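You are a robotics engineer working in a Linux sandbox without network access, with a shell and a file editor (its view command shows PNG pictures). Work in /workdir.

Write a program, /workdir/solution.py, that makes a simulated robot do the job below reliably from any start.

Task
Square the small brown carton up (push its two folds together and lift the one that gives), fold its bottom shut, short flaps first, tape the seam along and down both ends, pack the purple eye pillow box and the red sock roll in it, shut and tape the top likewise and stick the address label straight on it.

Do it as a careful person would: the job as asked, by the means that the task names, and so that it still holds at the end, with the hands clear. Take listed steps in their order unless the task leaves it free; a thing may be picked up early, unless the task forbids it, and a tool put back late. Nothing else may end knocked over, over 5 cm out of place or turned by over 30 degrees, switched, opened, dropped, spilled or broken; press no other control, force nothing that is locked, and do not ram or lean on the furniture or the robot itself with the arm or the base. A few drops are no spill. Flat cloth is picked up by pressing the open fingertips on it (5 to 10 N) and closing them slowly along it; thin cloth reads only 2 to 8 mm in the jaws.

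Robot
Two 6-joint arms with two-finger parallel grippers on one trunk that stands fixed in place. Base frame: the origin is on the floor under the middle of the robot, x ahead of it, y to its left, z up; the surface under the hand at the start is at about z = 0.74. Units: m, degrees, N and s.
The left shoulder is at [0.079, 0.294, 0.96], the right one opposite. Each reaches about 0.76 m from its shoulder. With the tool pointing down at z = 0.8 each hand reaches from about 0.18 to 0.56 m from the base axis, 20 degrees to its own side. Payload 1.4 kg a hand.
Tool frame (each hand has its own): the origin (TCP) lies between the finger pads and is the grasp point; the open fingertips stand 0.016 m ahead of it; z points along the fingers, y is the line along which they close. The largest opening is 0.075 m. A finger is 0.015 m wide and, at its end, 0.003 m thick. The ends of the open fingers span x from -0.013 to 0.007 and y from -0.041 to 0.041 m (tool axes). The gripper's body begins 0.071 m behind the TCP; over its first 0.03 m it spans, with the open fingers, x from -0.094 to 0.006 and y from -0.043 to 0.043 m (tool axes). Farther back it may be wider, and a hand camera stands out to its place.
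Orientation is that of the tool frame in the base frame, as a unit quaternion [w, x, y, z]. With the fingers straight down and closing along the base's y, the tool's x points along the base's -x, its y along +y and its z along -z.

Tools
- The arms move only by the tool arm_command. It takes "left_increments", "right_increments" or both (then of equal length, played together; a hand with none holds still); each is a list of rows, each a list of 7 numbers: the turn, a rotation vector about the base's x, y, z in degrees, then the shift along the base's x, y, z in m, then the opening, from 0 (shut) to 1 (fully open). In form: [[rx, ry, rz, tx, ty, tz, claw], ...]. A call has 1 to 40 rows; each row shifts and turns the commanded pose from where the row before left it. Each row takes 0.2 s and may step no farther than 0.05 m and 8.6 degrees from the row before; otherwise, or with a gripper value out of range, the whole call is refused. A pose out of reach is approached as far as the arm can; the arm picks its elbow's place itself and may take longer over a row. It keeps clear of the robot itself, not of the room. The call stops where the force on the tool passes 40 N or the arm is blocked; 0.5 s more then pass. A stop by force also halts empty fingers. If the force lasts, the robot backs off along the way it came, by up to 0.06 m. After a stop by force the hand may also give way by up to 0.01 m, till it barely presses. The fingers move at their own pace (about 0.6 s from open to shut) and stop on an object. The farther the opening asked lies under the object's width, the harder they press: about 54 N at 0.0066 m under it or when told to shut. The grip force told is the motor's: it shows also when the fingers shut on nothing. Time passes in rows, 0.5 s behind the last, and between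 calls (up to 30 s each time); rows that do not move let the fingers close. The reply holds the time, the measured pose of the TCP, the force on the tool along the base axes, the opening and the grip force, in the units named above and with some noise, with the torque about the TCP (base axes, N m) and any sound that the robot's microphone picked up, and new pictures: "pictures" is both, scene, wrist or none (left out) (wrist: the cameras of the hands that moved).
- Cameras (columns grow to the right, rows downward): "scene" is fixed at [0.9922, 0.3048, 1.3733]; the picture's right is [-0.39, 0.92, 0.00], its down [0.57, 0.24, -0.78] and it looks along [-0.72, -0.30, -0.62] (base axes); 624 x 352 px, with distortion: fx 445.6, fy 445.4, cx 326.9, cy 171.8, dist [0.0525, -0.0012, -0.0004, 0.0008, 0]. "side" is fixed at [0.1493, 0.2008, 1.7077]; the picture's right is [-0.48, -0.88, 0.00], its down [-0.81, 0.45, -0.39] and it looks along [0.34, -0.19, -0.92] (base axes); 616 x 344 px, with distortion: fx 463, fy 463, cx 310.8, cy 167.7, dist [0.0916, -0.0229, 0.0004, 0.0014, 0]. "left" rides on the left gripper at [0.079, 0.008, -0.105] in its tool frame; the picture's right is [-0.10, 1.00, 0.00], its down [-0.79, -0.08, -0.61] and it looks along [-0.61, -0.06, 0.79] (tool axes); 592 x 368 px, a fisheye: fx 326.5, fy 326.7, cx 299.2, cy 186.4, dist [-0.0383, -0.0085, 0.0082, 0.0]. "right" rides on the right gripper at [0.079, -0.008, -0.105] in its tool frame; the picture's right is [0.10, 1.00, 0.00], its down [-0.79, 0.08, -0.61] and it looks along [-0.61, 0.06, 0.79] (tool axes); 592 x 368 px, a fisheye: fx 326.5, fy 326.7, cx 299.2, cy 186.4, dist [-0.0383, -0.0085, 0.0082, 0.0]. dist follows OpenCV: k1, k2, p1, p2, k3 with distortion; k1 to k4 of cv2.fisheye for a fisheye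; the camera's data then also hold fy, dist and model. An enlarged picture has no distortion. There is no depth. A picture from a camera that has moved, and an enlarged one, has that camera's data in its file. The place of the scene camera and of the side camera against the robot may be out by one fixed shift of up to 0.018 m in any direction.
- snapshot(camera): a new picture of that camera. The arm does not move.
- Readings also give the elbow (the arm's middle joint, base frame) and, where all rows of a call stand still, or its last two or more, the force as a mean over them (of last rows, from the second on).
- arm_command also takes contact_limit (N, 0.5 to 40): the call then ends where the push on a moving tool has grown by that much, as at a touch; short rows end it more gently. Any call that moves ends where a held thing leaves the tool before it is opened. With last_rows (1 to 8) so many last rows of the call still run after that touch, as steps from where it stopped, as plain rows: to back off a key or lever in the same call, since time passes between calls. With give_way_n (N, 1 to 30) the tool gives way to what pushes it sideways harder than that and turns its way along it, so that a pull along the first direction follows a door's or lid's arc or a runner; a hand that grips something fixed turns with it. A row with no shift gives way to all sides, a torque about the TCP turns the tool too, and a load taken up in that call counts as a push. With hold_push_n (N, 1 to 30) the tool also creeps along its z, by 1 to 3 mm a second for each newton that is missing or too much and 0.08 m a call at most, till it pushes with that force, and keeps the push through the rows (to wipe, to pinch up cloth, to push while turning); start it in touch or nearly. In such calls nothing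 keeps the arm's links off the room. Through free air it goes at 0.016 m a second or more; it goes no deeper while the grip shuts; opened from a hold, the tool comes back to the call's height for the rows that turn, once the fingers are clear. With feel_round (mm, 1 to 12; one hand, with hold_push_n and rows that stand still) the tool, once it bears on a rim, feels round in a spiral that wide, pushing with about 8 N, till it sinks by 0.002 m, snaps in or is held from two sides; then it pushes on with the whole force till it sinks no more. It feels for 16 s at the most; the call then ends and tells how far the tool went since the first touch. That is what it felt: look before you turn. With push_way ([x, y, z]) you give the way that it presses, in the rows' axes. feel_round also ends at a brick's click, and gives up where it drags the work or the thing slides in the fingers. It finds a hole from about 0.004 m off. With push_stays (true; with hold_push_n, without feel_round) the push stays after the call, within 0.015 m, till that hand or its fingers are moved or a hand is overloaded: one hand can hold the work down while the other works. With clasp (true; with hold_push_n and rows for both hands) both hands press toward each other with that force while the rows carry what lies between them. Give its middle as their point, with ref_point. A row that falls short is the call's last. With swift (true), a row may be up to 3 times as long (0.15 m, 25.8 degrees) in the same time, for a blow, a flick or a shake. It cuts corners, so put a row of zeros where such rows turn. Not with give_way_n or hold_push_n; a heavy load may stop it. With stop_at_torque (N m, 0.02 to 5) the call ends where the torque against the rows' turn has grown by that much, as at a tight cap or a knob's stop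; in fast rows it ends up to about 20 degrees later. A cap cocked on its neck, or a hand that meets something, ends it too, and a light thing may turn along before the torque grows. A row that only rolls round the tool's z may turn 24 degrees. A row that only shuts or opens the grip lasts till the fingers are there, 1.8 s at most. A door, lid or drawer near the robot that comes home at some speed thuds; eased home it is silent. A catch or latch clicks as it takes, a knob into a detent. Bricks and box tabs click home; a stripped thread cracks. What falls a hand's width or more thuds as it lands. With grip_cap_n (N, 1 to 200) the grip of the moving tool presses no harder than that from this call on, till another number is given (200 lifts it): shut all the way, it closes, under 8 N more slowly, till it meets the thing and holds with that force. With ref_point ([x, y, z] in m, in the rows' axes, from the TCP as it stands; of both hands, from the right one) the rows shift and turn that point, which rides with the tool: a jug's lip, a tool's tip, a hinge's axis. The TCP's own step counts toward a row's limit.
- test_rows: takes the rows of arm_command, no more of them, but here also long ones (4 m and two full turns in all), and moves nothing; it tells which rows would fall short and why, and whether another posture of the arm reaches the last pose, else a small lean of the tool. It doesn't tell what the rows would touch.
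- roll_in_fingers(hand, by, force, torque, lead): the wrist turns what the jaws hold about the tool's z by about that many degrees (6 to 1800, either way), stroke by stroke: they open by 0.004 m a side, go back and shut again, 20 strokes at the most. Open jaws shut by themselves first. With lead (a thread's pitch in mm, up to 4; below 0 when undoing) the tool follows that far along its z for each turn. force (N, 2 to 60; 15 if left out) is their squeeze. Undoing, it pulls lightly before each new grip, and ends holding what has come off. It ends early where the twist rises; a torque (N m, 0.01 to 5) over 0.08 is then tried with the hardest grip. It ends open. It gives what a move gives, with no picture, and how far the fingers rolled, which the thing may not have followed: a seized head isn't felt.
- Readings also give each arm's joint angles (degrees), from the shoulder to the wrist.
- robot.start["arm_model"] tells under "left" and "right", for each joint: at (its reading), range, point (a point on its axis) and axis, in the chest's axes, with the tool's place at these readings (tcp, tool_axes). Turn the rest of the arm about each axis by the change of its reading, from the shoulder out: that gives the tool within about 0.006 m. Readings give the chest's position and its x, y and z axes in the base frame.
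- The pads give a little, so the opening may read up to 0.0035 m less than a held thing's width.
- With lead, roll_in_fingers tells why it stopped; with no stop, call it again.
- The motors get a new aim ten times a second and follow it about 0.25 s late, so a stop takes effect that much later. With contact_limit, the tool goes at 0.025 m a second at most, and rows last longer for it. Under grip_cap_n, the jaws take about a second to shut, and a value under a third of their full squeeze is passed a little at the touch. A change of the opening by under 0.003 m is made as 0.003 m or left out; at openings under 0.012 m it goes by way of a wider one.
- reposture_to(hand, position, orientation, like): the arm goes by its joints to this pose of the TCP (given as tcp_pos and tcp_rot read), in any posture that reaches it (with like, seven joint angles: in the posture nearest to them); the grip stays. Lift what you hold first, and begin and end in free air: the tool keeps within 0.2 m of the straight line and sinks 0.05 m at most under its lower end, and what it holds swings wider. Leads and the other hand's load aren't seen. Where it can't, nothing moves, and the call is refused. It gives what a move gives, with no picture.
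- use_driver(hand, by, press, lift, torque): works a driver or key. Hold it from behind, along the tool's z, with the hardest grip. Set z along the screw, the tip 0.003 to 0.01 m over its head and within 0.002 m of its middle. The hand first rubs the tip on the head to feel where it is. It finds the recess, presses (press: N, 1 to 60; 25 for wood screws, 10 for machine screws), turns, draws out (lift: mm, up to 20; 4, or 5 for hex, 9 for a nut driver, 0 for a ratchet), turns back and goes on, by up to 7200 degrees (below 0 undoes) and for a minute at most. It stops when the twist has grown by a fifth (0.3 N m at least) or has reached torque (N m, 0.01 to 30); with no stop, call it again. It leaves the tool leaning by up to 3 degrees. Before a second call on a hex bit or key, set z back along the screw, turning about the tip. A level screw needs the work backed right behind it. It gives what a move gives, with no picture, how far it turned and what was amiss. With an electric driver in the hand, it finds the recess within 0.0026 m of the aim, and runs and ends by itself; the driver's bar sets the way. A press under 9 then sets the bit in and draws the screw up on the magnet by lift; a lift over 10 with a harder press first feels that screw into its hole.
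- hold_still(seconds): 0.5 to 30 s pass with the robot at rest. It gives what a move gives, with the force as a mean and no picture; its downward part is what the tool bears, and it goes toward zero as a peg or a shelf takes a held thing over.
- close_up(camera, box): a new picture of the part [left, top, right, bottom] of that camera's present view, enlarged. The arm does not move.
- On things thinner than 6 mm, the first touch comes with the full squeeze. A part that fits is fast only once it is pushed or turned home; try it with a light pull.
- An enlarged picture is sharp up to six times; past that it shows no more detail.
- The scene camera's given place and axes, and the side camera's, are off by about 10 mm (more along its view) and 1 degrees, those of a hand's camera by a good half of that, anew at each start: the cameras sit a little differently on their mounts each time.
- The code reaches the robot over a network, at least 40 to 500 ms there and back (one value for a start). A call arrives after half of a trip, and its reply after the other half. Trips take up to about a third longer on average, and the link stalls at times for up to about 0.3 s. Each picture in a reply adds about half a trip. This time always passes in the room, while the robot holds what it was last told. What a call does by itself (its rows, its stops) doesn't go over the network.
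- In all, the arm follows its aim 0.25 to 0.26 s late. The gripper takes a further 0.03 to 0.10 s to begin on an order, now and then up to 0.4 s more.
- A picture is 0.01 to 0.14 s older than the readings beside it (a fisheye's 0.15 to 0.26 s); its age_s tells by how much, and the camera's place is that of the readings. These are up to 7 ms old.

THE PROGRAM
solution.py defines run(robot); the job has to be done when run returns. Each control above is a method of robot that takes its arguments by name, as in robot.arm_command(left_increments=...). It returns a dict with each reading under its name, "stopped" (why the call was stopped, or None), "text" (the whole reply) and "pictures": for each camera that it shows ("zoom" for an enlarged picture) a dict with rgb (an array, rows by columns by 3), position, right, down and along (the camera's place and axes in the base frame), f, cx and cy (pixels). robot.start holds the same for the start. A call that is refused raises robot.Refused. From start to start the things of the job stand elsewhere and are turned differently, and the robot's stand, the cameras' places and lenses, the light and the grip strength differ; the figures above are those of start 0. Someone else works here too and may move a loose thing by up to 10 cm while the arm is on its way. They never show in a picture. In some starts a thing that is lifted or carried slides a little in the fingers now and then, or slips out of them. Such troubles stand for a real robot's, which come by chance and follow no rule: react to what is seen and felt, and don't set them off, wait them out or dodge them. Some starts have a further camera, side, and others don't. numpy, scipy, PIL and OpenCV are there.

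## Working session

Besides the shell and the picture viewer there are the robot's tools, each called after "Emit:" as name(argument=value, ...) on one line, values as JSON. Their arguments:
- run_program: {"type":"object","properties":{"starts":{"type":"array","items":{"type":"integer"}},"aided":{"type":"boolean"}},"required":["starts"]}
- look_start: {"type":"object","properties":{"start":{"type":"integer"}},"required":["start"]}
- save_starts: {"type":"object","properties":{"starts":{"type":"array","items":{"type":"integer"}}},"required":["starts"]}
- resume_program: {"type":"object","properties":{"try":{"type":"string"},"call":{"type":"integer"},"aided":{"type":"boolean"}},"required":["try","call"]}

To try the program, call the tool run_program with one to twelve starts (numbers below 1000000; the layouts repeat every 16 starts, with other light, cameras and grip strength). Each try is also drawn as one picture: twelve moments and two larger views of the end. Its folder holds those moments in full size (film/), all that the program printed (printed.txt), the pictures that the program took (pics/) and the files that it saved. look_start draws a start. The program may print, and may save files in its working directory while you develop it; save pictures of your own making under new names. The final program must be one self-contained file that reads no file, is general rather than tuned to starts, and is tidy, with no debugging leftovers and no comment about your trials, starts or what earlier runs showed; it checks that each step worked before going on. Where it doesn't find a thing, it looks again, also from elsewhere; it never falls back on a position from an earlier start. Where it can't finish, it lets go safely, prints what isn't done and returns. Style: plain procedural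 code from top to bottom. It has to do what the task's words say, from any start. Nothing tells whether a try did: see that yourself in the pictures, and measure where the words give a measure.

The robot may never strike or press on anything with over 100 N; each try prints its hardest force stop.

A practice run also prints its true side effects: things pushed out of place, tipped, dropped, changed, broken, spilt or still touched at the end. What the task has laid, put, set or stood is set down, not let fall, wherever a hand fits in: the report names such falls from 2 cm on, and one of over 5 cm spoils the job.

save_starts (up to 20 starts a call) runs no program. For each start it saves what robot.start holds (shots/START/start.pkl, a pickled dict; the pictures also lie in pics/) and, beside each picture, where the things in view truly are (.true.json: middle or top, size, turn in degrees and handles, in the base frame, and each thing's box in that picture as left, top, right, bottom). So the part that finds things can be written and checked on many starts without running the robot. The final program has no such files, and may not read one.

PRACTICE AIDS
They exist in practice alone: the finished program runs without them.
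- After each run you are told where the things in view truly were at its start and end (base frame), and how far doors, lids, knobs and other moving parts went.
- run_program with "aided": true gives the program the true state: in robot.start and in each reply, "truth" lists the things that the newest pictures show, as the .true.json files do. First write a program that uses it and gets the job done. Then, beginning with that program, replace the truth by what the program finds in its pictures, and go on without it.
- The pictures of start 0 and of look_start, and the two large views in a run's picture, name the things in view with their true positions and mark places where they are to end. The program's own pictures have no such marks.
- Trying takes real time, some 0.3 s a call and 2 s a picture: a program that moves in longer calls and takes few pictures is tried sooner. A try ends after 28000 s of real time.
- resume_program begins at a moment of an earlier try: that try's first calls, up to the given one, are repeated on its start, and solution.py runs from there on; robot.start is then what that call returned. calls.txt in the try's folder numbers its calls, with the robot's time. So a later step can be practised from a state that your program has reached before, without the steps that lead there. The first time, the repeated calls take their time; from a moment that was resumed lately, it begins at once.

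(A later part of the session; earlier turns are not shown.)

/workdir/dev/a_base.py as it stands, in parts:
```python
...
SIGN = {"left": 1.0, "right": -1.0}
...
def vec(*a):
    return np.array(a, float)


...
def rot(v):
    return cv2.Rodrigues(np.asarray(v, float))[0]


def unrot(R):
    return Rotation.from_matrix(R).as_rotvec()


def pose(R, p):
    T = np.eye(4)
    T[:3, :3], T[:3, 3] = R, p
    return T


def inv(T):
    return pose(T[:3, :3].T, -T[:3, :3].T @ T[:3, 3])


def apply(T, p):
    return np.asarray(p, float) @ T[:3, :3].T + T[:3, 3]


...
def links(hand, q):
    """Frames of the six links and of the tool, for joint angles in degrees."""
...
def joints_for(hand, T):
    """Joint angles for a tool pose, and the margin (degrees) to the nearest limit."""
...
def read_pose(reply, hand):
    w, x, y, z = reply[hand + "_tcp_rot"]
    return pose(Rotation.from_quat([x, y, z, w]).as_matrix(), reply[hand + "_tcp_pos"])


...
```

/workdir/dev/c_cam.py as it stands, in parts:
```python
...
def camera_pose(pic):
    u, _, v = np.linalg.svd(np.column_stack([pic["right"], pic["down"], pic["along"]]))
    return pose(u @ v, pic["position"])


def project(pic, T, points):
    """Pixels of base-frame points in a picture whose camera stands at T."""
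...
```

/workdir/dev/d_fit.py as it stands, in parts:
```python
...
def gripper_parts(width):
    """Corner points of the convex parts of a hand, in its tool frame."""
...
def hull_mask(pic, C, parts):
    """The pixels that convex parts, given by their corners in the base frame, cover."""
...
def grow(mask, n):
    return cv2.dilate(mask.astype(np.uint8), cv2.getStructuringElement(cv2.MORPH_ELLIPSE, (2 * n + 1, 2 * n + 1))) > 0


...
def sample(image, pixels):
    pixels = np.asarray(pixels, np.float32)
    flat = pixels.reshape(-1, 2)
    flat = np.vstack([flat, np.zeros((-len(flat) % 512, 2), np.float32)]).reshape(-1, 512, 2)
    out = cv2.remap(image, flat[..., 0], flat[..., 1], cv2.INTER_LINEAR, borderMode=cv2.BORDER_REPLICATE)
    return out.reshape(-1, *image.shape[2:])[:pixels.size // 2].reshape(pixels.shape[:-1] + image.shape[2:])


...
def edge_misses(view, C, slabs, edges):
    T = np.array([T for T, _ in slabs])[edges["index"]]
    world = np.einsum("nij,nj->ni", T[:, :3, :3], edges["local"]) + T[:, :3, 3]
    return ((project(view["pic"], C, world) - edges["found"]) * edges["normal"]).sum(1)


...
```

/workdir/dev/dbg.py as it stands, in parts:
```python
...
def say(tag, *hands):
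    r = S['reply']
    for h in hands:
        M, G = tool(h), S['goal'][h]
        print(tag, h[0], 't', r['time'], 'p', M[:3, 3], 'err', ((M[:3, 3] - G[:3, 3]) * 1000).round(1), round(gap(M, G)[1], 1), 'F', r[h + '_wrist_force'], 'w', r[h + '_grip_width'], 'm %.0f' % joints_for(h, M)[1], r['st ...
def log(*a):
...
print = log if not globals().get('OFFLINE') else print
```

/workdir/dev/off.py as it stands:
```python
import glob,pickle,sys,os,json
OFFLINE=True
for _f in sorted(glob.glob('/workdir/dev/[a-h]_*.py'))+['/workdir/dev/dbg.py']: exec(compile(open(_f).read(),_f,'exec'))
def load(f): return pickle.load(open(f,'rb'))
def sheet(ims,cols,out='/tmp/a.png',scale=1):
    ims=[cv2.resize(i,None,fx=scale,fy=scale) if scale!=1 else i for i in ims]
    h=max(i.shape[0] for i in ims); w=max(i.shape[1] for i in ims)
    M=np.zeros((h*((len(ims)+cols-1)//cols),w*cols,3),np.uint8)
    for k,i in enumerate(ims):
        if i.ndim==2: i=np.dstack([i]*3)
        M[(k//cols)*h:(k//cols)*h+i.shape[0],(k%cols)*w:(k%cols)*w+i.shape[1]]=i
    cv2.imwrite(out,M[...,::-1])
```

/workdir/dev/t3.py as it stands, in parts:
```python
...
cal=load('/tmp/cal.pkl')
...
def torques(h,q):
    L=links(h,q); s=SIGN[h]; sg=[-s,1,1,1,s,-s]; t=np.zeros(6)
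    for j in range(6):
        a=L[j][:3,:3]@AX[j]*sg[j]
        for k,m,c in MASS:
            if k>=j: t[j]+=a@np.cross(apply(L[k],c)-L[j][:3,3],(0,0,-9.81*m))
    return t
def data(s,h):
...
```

View /tmp/a.png

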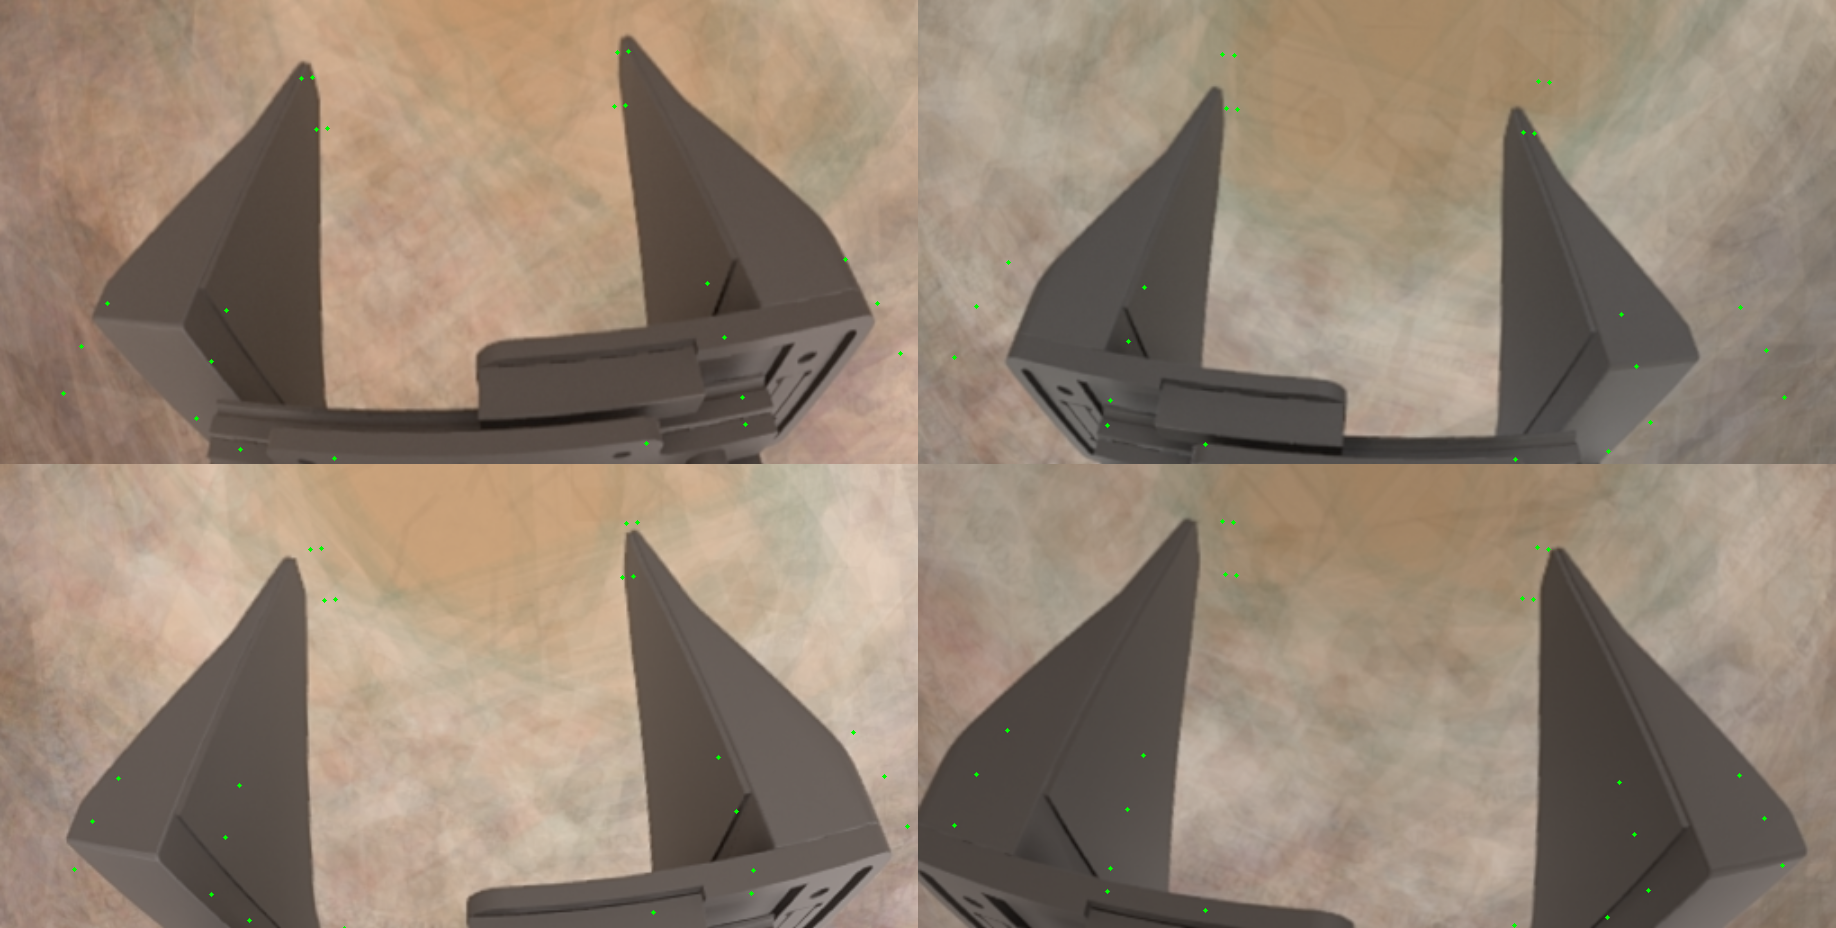

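```bash
cd /workdir/dev; cat > t6.py <<'EOF'
from t3 import *
def tips(pics,M):
    g=np.mean([p['rgb'][...,:2].mean(2) for p in pics],0).astype(np.float32)
    out=[]
    for s in (-1,1):
        u,v=project(pics[0],M,vec(0.006,s*0.039,0.014)).astype(int)
        w=g[v-50:v+60,u-45:u+45]
        dark=np.percentile(w[-25:],15); light=np.median(w[:55])
        big=cv2.resize(w,None,fx=4,fy=4,interpolation=cv2.INTER_CUBIC)
        n,lab,st,_=cv2.connectedComponentsWithStats(cv2.morphologyEx((big<(dark+light)/2).astype(np.uint8),cv2.MORPH_OPEN,np.ones((5,5))))
        k=np.bincount(lab[-1][lab[-1]>0]).argmax(); top=st[k,1]
        out.append((u-45+(np.flatnonzero(lab[top+6]==k).mean()+0.5)/4-0.5,v-50+top/4-0.5))
    return np.array(out)
def nominal(h):
    s=SIGN[h]; u,_,v=np.linalg.svd(np.array([[-0.0975*s,-0.7868,-0.6094],[0.9952,-0.0773*s,-0.0593*s],[0,-0.6122,0.7907]]))
    return pose(u@v,(0.079,0.0078*s,-0.105))
def mount(pics,h):
    M=nominal(h); t=tips(pics,M); P=np.array([(0.006,s*0.039,0.014) for s in (-1,1)])
    f=lambda x:M@pose(rot(x[:3]*0.008),x[3:]*0.007)
    r=least_squares(lambda x:np.r_[(project(pics[0],f(x),P)-t).ravel()/0.5,x],np.zeros(6))
    return f(r.x),r.x
if __name__=='__main__':
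  X=[]
  for s in range(16):
    d=load(f'../shots/{s}/start.pkl')
    for h in SIGN:
        try: X.append(mount([d['pictures'][h]],h)[1][3:]*7)
        except Exception as e: print(e)
  X=np.array(X); print(np.median(X,0),X.std(0)); print(X.T.round(0))
  for s in (0,16,6):
    for h in SIGN:
        pics=[load(f'../runs/006_start{s}/z_{h}{k}.pkl')['pic'] for k in range(20)]
        M,x=mount(pics,h); print(s,h,(x[3:]*7).round(1),np.degrees(x[:3]*.008).round(2))
        E=[]
        for k in range(20):
            q,C,Ct,ql,Tr=cal[s,h,k]; Tr=C@inv(nominal(h)); Tt=Ct@inv(M)
            E.append(np.r_[(Tt[:3,3]-Tr[:3,3])*1000,np.degrees(unrot(Tt[:3,:3]@Tr[:3,:3].T))])
            if s==6 and h=='left': print('     ',q.round(0),E[-1].round(1))
        print('   mean',np.mean(E,0).round(1),'sd',np.std(E,0).round(1))
EOF
time python3 t6.py
```

```text
[3.3661 3.4669 9.21  ] [ 4.4715  3.9895 15.6066]
[[  0.  12.   1.   2.  -3.   4.  -3.   4.   9.   1.   1.   5.   1.   3.   6.   0.  -9.   8.  -9.   4.  -2.   5.  -0.  -1.   4.   5.   7.   6.   4.   5.   8.   2.]
 [  6.  -5.  -2.   4.   5.   1.  12.   6.   1.   2.   1.   6.  -2.  -0.  -1.   5.   1.   9.   4.  11.   6.   3.  -2.   2.   6.   2.   4.  -0.   9.   3.  10.   4.]
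 [  3.  22.   1.  -2.   8.  21. -23.  29.  24.  -3. -14.  24.  11.  21.  -1.  12.  17.  18.  21.   2.   5.  26.   6.  11. -10. -11.  37.  32. -22.  32.  -7.   3.]]
0 left [0.3 6.5 3. ] [-0.08  0.03 -0.16]
   mean [-4.6 -0.7  1.1  0.5 -1.4 -0.1] sd [3.5 4.4 3.9 0.7 0.6 0.6]
0 right [ 5.1 -4.  -8.5] [0.02 0.02 0.56]
   mean [-2.4 -7.2 -6.9  0.6  1.9 -1.2] sd [1.6 3.9 3.9 0.8 0.8 0.6]
16 left [3.  0.5 9.2] [-0.03  0.08 -0.28]
   mean [-1.4  0.3  0.8  0.7 -1.3 -0. ] sd [3.5 4.1 3.2 0.6 0.5 0.7]
16 right [ 1.2  0.6 -4.7] [-0.02 -0.03  0.37]
   mean [-1.9 -7.  -6.5  0.6  1.9 -1.4] sd [1.9 4.1 3.9 0.8 0.6 0.6]
6 left [ 1.4 -1.6 11.1] [-0.01  0.05 -0.25]
      [ 14.  16. 105.  46.  56.  21.] [ 2.4 12.  -6.1  1.6  5.1  0. ]
      [ 35.  37.  70.  67.  79. -77.] [ 1.2 14.5 -7.5  3.7  4.1  0.7]
      [ 47.  12.  90.  53. 100. -62.] [ -2.1   9.1 -15.1   4.8   2.2   0.2]
      [ 38.  -1. 115.  37.  82.  -8.] [ -0.4  12.3 -11.1   4.5   4.    0.1]
      [ 11.  -3. 124.  30.  44.  73.] [  3.7   1.  -15.3   1.5   3.9  -0.5]
      [ 0. 45. 77. 74. 45. 18.] [3.2 2.9 5.4 0.1 4.2 0.2]
      [ 18. -13. 136.  32.  60.  13.] [ 1.7 11.7 -9.8  1.7  5.3  0. ]
      [ 50. -14. 124.  34.  98.  94.] [ -0.1  16.4 -24.    5.5   2.5  -0.6]
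      [ 67.  21.  84.  64. 120. -13.] [ 7.2 18.2 -9.9  5.8  1.3  0.9]
      [ 34.  19. 101.  33.  77.  57.] [ -2.5  13.  -16.3   3.9   3.2  -0.4]
      [ 68.  52.  50.  78. 136. -11.] [ 11.8  16.  -10.7   5.7   0.1   0.3]
      [  2. -22. 149.  25.  40.  67.] [  4.5  -3.6 -10.8   1.2   5.    0.1]
      [ 40.  -7. 123.  25.  76.  87.] [  4.4  10.3 -19.3   4.6   3.7   0.9]
      [ 62.   5. 118.  36. 110.  83.] [  8.8  22.4 -16.3   5.5   2.1   0. ]
      [ 46. -18. 133.  30.  96.  16.] [ -0.8  10.8 -14.3   4.9   3.5   0.9]
      [ 54.   7. 112.  28. 107. -46.] [  4.   10.8 -18.    5.6   2.5   1.7]
      [52. 20. 70. 81. 99. 71.] [ 3.1 17.8 -8.2  5.   2.8 -0.7]
      [ 6. 61. 48. 78. 35. 39.] [-10.1   1.3   1.    1.5   2.8  -0.2]
      [23. 13. 79. 73. 72. -7.] [ 0.6  7.9 -7.6  2.2  5.9  1. ]
      [40.  6. 86. 68. 91. 19.] [-1.6  9.1 -7.4  4.7  3.8  0.8]
   mean [  1.9  10.7 -11.1   3.7   3.4   0.3] sd [4.5 6.3 6.6 1.8 1.4 0.6]
6 right [ 2.7 -0.3 20.5] [-0.03  0.01  0.14]
   mean [-2.4  2.7  5.3  0.2 -1.8  1. ] sd [4.2 4.9 4.9 0.8 1.  0.5]
real	0m1.236s
user	0m1.250s
sys	0m0.171s
```

```bash
cd /workdir/dev; cat > t7.py <<'EOF'
from t6 import *
Q0=vec(30,20,90,30,90,0)
def basis(h,q,kind):
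    """columns: twist (rotation, shift at TCP) per unit parameter, with prior sd"""
    L=links(h,q); p=L[-1][:3,3]; s=SIGN[h]; cols=[]; names=[]
    def R(k,a,sd,n): w=L[k][:3,:3]@a*np.radians(sd) if k>=0 else a*np.radians(sd); cols.append(np.r_[w,np.cross(w,p-L[max(k,0)][:3,3])]); names.append(n)
    def P(k,a,sd,n): cols.append(np.r_[0,0,0,(L[k][:3,:3]@a if k>=0 else a)*sd/1000]); names.append(n)
    t=torques(h,q); u=np.radians(q-Q0)
    for j in range(6):
        R(j,AX[j],3,f'off{j}')
        if 'g' in kind: R(j,AX[j],u[j]*1,f'gain{j}')
        if 's' in kind: R(j,AX[j],t[j]*(0.1 if j<3 else 0.5),f'sag{j}')
        if 'l' in kind: R(j,AX[j],np.tanh(t[j]/0.05)*0.3,f'lash{j}')
        for n in (1,2,3,4):
            if str(n) in kind: R(j,AX[j],np.sin(n*u[j])*0.5,f's{n}{j}'); R(j,AX[j],np.cos(n*u[j])*0.5,f'c{n}{j}')
        if 'L' in kind:
            for i,a in enumerate(np.eye(3)): P(j,a,3,f'len{j}{i}')
        if 'T' in kind:
            for i,a in enumerate(np.eye(3)): R(j,a,0.7,f'tilt{j}{i}')
    if 'b' in kind:
        for i,a in enumerate(np.eye(3)): P(-1,a,8,f'bp{i}'); R(-1,a,1,f'br{i}')
    if 't' in kind:
        for i,a in enumerate(np.eye(3)): P(6,a,8,f'tp{i}')
    for i,a in enumerate(np.eye(3)): R(6,a,0.6,f'tr{i}')
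    return np.array(cols).T,names
if __name__=='__main__':
 if not os.path.exists('/tmp/V.pkl'):
  VV={}
  for s in (0,16,6):
   for h in SIGN:
    slabs,D=data(s,h); M,_=mount([d[2]['pic'] for d in D],h); V=[]
    for q,M0,v,e,t,Ct in D:
        Tr=camera_pose(v['pic'])@inv(nominal(h)); Tt=Ct@inv(M); q=joints_for(h,Tr)[0]
        f=lambda x:edge_misses(v,pose(rot(x[:3])@Tt[:3,:3],Tt[:3,3]+x[3:])@M,slabs,e)
        r=f(np.zeros(6)); J=np.column_stack([(f(d*1e-5)-r)/1e-5 for d in np.eye(6)])
        V.append((q,np.r_[unrot(Tt[:3,:3]@Tr[:3,:3].T),Tt[:3,3]-Tr[:3,3]],np.linalg.inv(J.T@J/15+np.eye(6))))
    VV[s,h]=V
  pickle.dump(VV,open('/tmp/V.pkl','wb'))
 VV=load('/tmp/V.pkl')
 from scipy.linalg import block_diag
 for kind in ['','b','t','bt','bL','bT','bLT','bg','bs','bl','b1','b2','b3','b4','bts','btg','btl','bt1','bt2','bt12','btsl2','L','Ls','L2','Lt']:
  for lash in (0.1,0.25):
    ll=0; loo=[]
    for (s,h),V in VV.items():
        B=np.vstack([basis(h,q,kind)[0] for q,e,c in V]); y=np.concatenate([e for q,e,c in V])
        N=block_diag(*[c+(lambda b:b@b.T)(basis(h,q,'')[0][:,:6]/3*lash) for q,e,c in V])
        K=B@B.T+N; Ki=np.linalg.inv(K); ll+=-0.5*y@Ki@y-0.5*np.linalg.slogdet(K)[1]
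        a=Ki@y
        loo.append(np.sqrt(np.mean([np.sum(np.linalg.solve(Ki[6*i:6*i+6,6*i:6*i+6],a[6*i:6*i+6])[3:]**2) for i in range(len(V))]))*1000)
    print('%6s'%kind,lash,round(ll),np.round(loo,1),end=' | ' if lash==0.1 else '\n')
EOF
time python3 t7.py
```

```text
       0.1 2975 [ 9.   7.1  7.6  6.5  9.1 10.9] |        0.25 3119 [ 9.3  6.7  7.8  6.2  9.4 10.8]
     b 0.1 3290 [7.7 4.9 6.7 4.6 6.6 9. ] |      b 0.25 3219 [7.7 4.9 6.8 4.7 6.5 8.9]
     t 0.1 3142 [6.8 6.7 6.1 5.5 8.1 8.3] |      t 0.25 3158 [7.  6.6 6.2 5.5 7.6 8.4]
    bt 0.1 3263 [6.9 5.9 6.4 5.2 6.9 9.5] |     bt 0.25 3193 [6.8 5.5 6.4 5.  6.6 9. ]
    bL 0.1 3260 [ 7.2  5.7  6.5  5.3  7.3 10. ] |     bL 0.25 3189 [7.1 5.4 6.4 5.1 7.  9.2]
    bT 0.1 3264 [7.3 5.  6.6 4.5 6.7 8.3] |     bT 0.25 3185 [7.5 4.9 6.7 4.6 6.5 8.4]
   bLT 0.1 3241 [7.  5.3 6.2 5.2 7.5 8.7] |    bLT 0.25 3166 [6.9 5.2 6.1 5.  7.2 8.7]
    bg 0.1 3260 [8.  4.8 7.3 4.4 7.  9.3] |     bg 0.25 3190 [7.9 4.8 7.2 4.3 6.7 9. ]
    bs 0.1 3279 [7.7 5.  6.8 4.8 6.6 9.1] |     bs 0.25 3211 [7.7 4.9 6.8 4.8 6.6 8.9]
    bl 0.1 3290 [7.7 4.8 6.8 4.5 6.6 9. ] |     bl 0.25 3214 [7.8 4.9 6.8 4.6 6.5 8.9]
    b1 0.1 3279 [8.  4.9 7.3 4.4 6.8 9.2] |     b1 0.25 3205 [7.9 4.8 7.2 4.4 6.6 9. ]
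    b2 0.1 3250 [8.  5.1 7.1 4.7 6.5 9. ] |     b2 0.25 3182 [7.8 5.1 7.  4.7 6.5 8.8]
    b3 0.1 3227 [7.9 4.9 6.8 4.5 6.5 9. ] |     b3 0.25 3162 [7.8 4.8 6.7 4.5 6.5 8.9]
    b4 0.1 3211 [7.8 5.  7.  4.7 6.7 8.9] |     b4 0.25 3149 [7.9 5.  6.9 4.7 6.6 8.7]
   bts 0.1 3254 [7.  5.8 6.5 5.2 6.9 9.7] |    bts 0.25 3186 [6.8 5.4 6.4 5.  6.6 9.1]
   btg 0.1 3240 [ 7.   5.2  6.6  4.6  7.4 10. ] |    btg 0.25 3168 [6.7 5.  6.4 4.4 6.8 9.2]
   btl 0.1 3262 [6.9 5.5 6.5 5.  6.9 9.6] |    btl 0.25 3188 [6.8 5.4 6.4 4.9 6.5 9.1]
   bt1 0.1 3258 [6.9 5.4 6.7 4.7 7.2 9.9] |    bt1 0.25 3183 [6.7 5.1 6.4 4.5 6.7 9.3]
   bt2 0.1 3230 [6.8 5.7 6.6 5.1 7.  9.7] |    bt2 0.25 3160 [6.6 5.4 6.3 4.9 6.6 9.1]
  bt12 0.1 3227 [ 6.9  5.4  6.7  4.7  7.2 10.1] |   bt12 0.25 3155 [6.6 5.1 6.4 4.6 6.7 9.4]
 btsl2 0.1 3224 [6.8 5.6 6.6 5.  6.9 9.7] |  btsl2 0.25 3154 [6.6 5.3 6.3 4.9 6.6 9.1]
     L 0.1 3212 [6.8 7.3 6.4 6.  8.3 8.9] |      L 0.25 3174 [6.8 7.  6.3 5.9 7.9 8.5]
    Ls 0.1 3208 [6.9 7.2 6.4 6.  8.1 9.2] |     Ls 0.25 3170 [6.8 6.9 6.3 5.8 7.8 8.6]
    L2 0.1 3183 [6.9 7.3 6.5 6.1 8.4 9.4] |     L2 0.25 3146 [6.8 6.8 6.3 5.8 7.9 8.8]
    Lt 0.1 3201 [6.7 7.4 6.3 6.  8.2 8.9] |     Lt 0.25 3163 [6.6 7.1 6.1 5.9 7.8 8.4]
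real	0m15.556s
user	0m26.671s
sys	0m0.244s
```

```bash
cd /workdir/dev
cat > t8.py <<'EOF'
from off import *
ims=[]
X,Y=np.meshgrid(np.arange(0.85,0.1,-0.003),np.arange(0.7,-0.7,-0.003),indexing='ij')
P=np.stack([X,Y,0*X+0.74],-1)
for s in range(16):
    d=load(f'../shots/{s}/start.pkl'); im=np.zeros(X.shape+(3,),np.uint8)
    for c in sorted(['scene','side'],key=lambda c:d['pictures'][c]['position'][0])+['left','right']:
        p=d['pictures'][c]; C=camera_pose(p); u=project(p,C,P); H,W=p['rgb'].shape[:2]
        ok=(u>0).all(-1)&(u<(W-1,H-1)).all(-1)&((P-C[:3,3])@C[:3,2]>0)
        if c in SIGN:
            m=grow(hull_mask(p,C,[apply(read_pose(d,c),q) for q in gripper_parts(0.075)[:5]]),15)
            ok&=(sample(m.astype(np.float32),u)<0.5)&(np.linalg.norm(P-C[:3,3],axis=-1)<0.5)
        im[ok]=sample(p['rgb'],u)[ok]
    for x in (0.2,0.4,0.6): cv2.line(im,(0,int((0.85-x)/0.003)),(1000,int((0.85-x)/0.003)),(0,255,255))
    for y in (-0.3,0,0.3): cv2.line(im,(int((0.7-y)/0.003),0),(int((0.7-y)/0.003),1000),(0,255,255))
    cv2.putText(im,str(s),(3,20),0,0.7,(255,0,0),2)
    ims.append(im)
sheet(ims,4)
EOF
python3 t8.py
```

```text
(no output)
```

View /tmp/a.png

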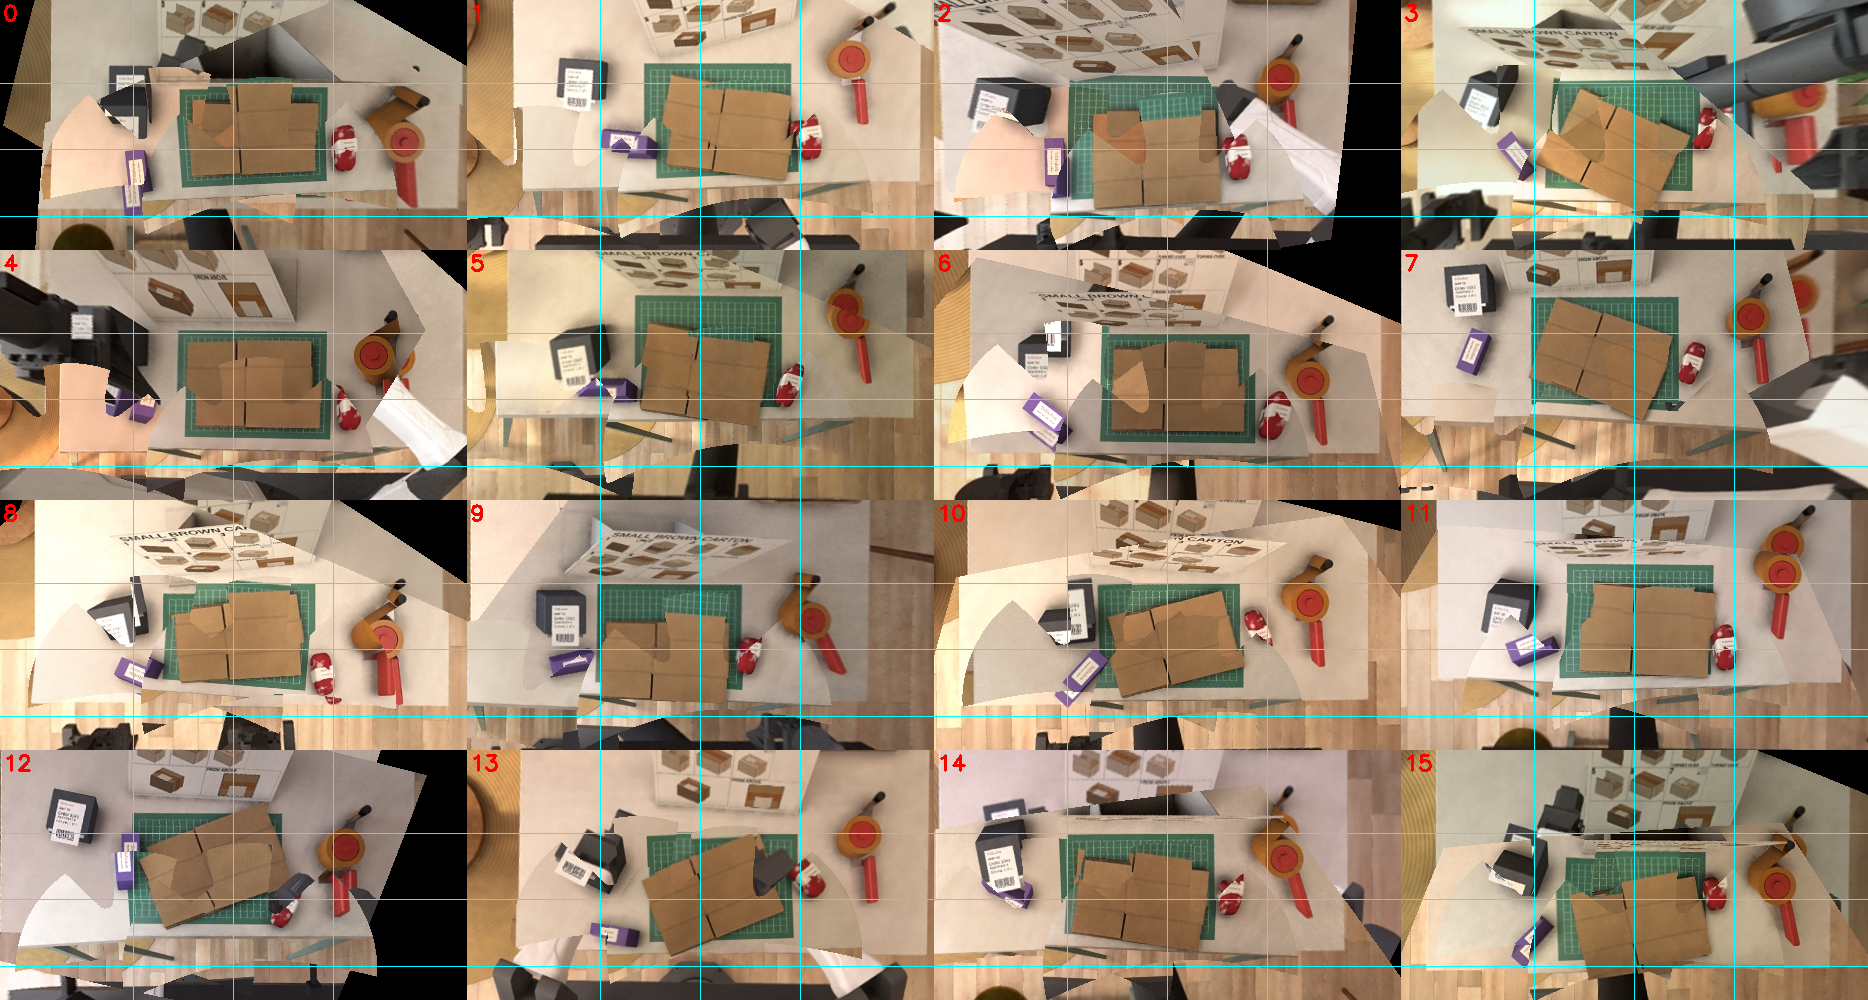

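```bash
cd /workdir/dev
cat > t9.py <<'EOF'
from t6 import *
def arm(h,x,q):
    B=pose(np.eye(3),(0.06,0.3*SIGN[h],0.96)); B=B@pose(rot(np.radians(x[6:9])),x[9:12]/1000)@inv(B)
    return B@links(h,q+x[:6])[-1]
def mnt(h,x): return nominal(h)@pose(rot(np.radians(x[12:15])),x[15:18]/1000)
SD=np.r_[[2.5]*6,[1]*3,[8]*3,[0.5]*3,5,5,15]
A={}
for s in (0,16,6):
  for h in SIGN:
    slabs,D=data(s,h); V=[]
    for q,M0,v,e,t,Ct in D:
        q=joints_for(h,camera_pose(v['pic'])@inv(nominal(h)))[0]
        f=lambda x:edge_misses(v,Ct@pose(rot(x[:3]),x[3:]),slabs,e)
        r=f(np.zeros(6)); J=np.column_stack([(f(d*1e-5)-r)/1e-5 for d in np.eye(6)])
        cov=np.linalg.inv(J.T@J/8+np.eye(6))+np.diag([0.002]*3+[0.0007]*3)**2
        V.append((q,Ct,np.linalg.cholesky(np.linalg.inv(cov)).T))
    A[s,h]=(V,tips([d[2]['pic'] for d in D],nominal(h)),D[0][2]['pic'])
def f(X):
    out=[]; g=X[-3:]
    for i,((s,h),(V,t,pic)) in enumerate(A.items()):
        x=X[18*i:18*i+18]; M=mnt(h,x)
        for q,Ct,U in V:
            E=inv(Ct)@arm(h,x,q)@M; out.append(U@np.r_[unrot(E[:3,:3]),E[:3,3]])
        out.append((project(pic,M,np.array([(g[0],s*g[1],g[2]) for s in(-1,1)])/1000)-t).ravel()/0.5); out.append(x/SD)
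    return np.concatenate(out+[(g-(6,39,14))/3])
from scipy.sparse import lil_matrix
X0=np.r_[np.zeros(108),6,39,14]; n=len(f(X0)); Sp=np.zeros((n,111),bool); m=(n-3)//6
for i in range(6): Sp[m*i:m*i+m,18*i:18*i+18]=1
Sp[:,-3:]=1
r=least_squares(f,X0,jac_sparsity=Sp,x_scale=np.r_[np.tile(SD,6),3,3,3],tr_options=dict(atol=1e-10,btol=1e-10)); X=r.x; print(X[-3:],np.sqrt(np.mean(r.fun**2)))
for i,(s,h) in enumerate(A):
    x=X[18*i:18*i+18]; print(s,h,x.round(1)); o=[]
    for k in range(4):
        for d in (34,42,50):
            fn=f'../runs/006_start{s}/touch_{h}_{k}_{d}.pkl'
            if os.path.exists(fn):
                R=load(fn); T=arm(h,x,joints_for(h,read_pose(R,h))[0]); o.append('%d:%.1f(%.0fN)'%(k,min(apply(T,(xx,0,0.015))[2] for xx in (-0.006,0.005))*1000,R[h+'_wrist_force'][2]))
    print('    ',*o)
EOF
time python3 t9.py
```

```text
[ 5.3779 39.7061 14.1806] 0.9276936734168527
0 left [-0.   0.9  1.  -2.3  0.3 -0.6  0.1 -1.1  0.  -8.   0.2  1.  -0.3  0.1 -0.2  0.1  6.6  0.8]
     0:738.1(9N) 0:737.9(15N) 0:737.4(24N) 1:744.0(15N) 1:745.3(23N) 1:747.2(32N) 3:739.3(5N) 3:738.8(7N) 3:738.3(11N)
0 right [ -0.2   0.8   0.    1.9  -1.5   1.8  -0.3  -1.   -0.    6.5  -4.1  -6.   -0.4   0.1   0.5   4.9  -4.6 -10.8]
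     0:735.9(10N) 0:735.3(19N) 0:735.1(26N) 1:758.3(16N) 1:758.6(20N) 1:759.2(24N) 3:738.2(6N) 3:737.6(10N) 3:737.3(12N)
16 left [-0.1  0.8  0.1 -1.4  0.3 -0.7  0.  -0.9  0.  -5.9  1.3 -2.8 -0.1  0.8 -0.1  1.4  1.   7.3]
     0:736.5(11N) 0:736.4(18N) 0:736.1(24N) 1:742.6(16N) 1:743.1(24N) 1:744.6(32N) 3:738.7(5N) 3:738.2(6N) 3:737.9(10N)
16 right [-0.4  0.7  0.2  1.9 -1.5  1.7 -0.2 -0.9 -0.1  7.  -2.6 -5.3 -0.4 -0.1  0.3  1.4  0.5 -6.9]
     0:736.3(12N) 0:735.7(20N) 0:735.0(25N) 1:758.1(14N) 1:758.6(20N) 1:758.9(27N) 3:738.7(6N) 3:738.0(8N) 3:737.5(11N)
6 left [ 0.1  1.2 -0.3  5.3 -0.3  0.2  0.4 -1.  -0.  19.2  2.3 -5.5 -0.   0.1 -0.3  1.3 -1.1  9.3]
     0:736.6(7N) 0:735.7(13N) 0:734.7(20N) 1:738.0(6N) 1:736.9(10N) 1:735.9(16N) 3:736.3(8N) 3:735.4(12N) 3:735.0(13N)
6 right [  0.3   0.7   0.1  -2.9   0.3  -0.6  -0.6  -0.9   0.1 -11.   -1.   -0.3   0.7   0.5   0.3   1.4   1.8  19.2]
     0:779.7(3N) 0:778.7(3N) 0:779.4(2N) 1:777.7(28N) 1:777.0(33N) 1:776.0(33N) 3:752.5(2N) 3:744.6(2N) 3:740.2(4N)
real	0m6.787s
user	0m6.693s
sys	0m0.252s
```

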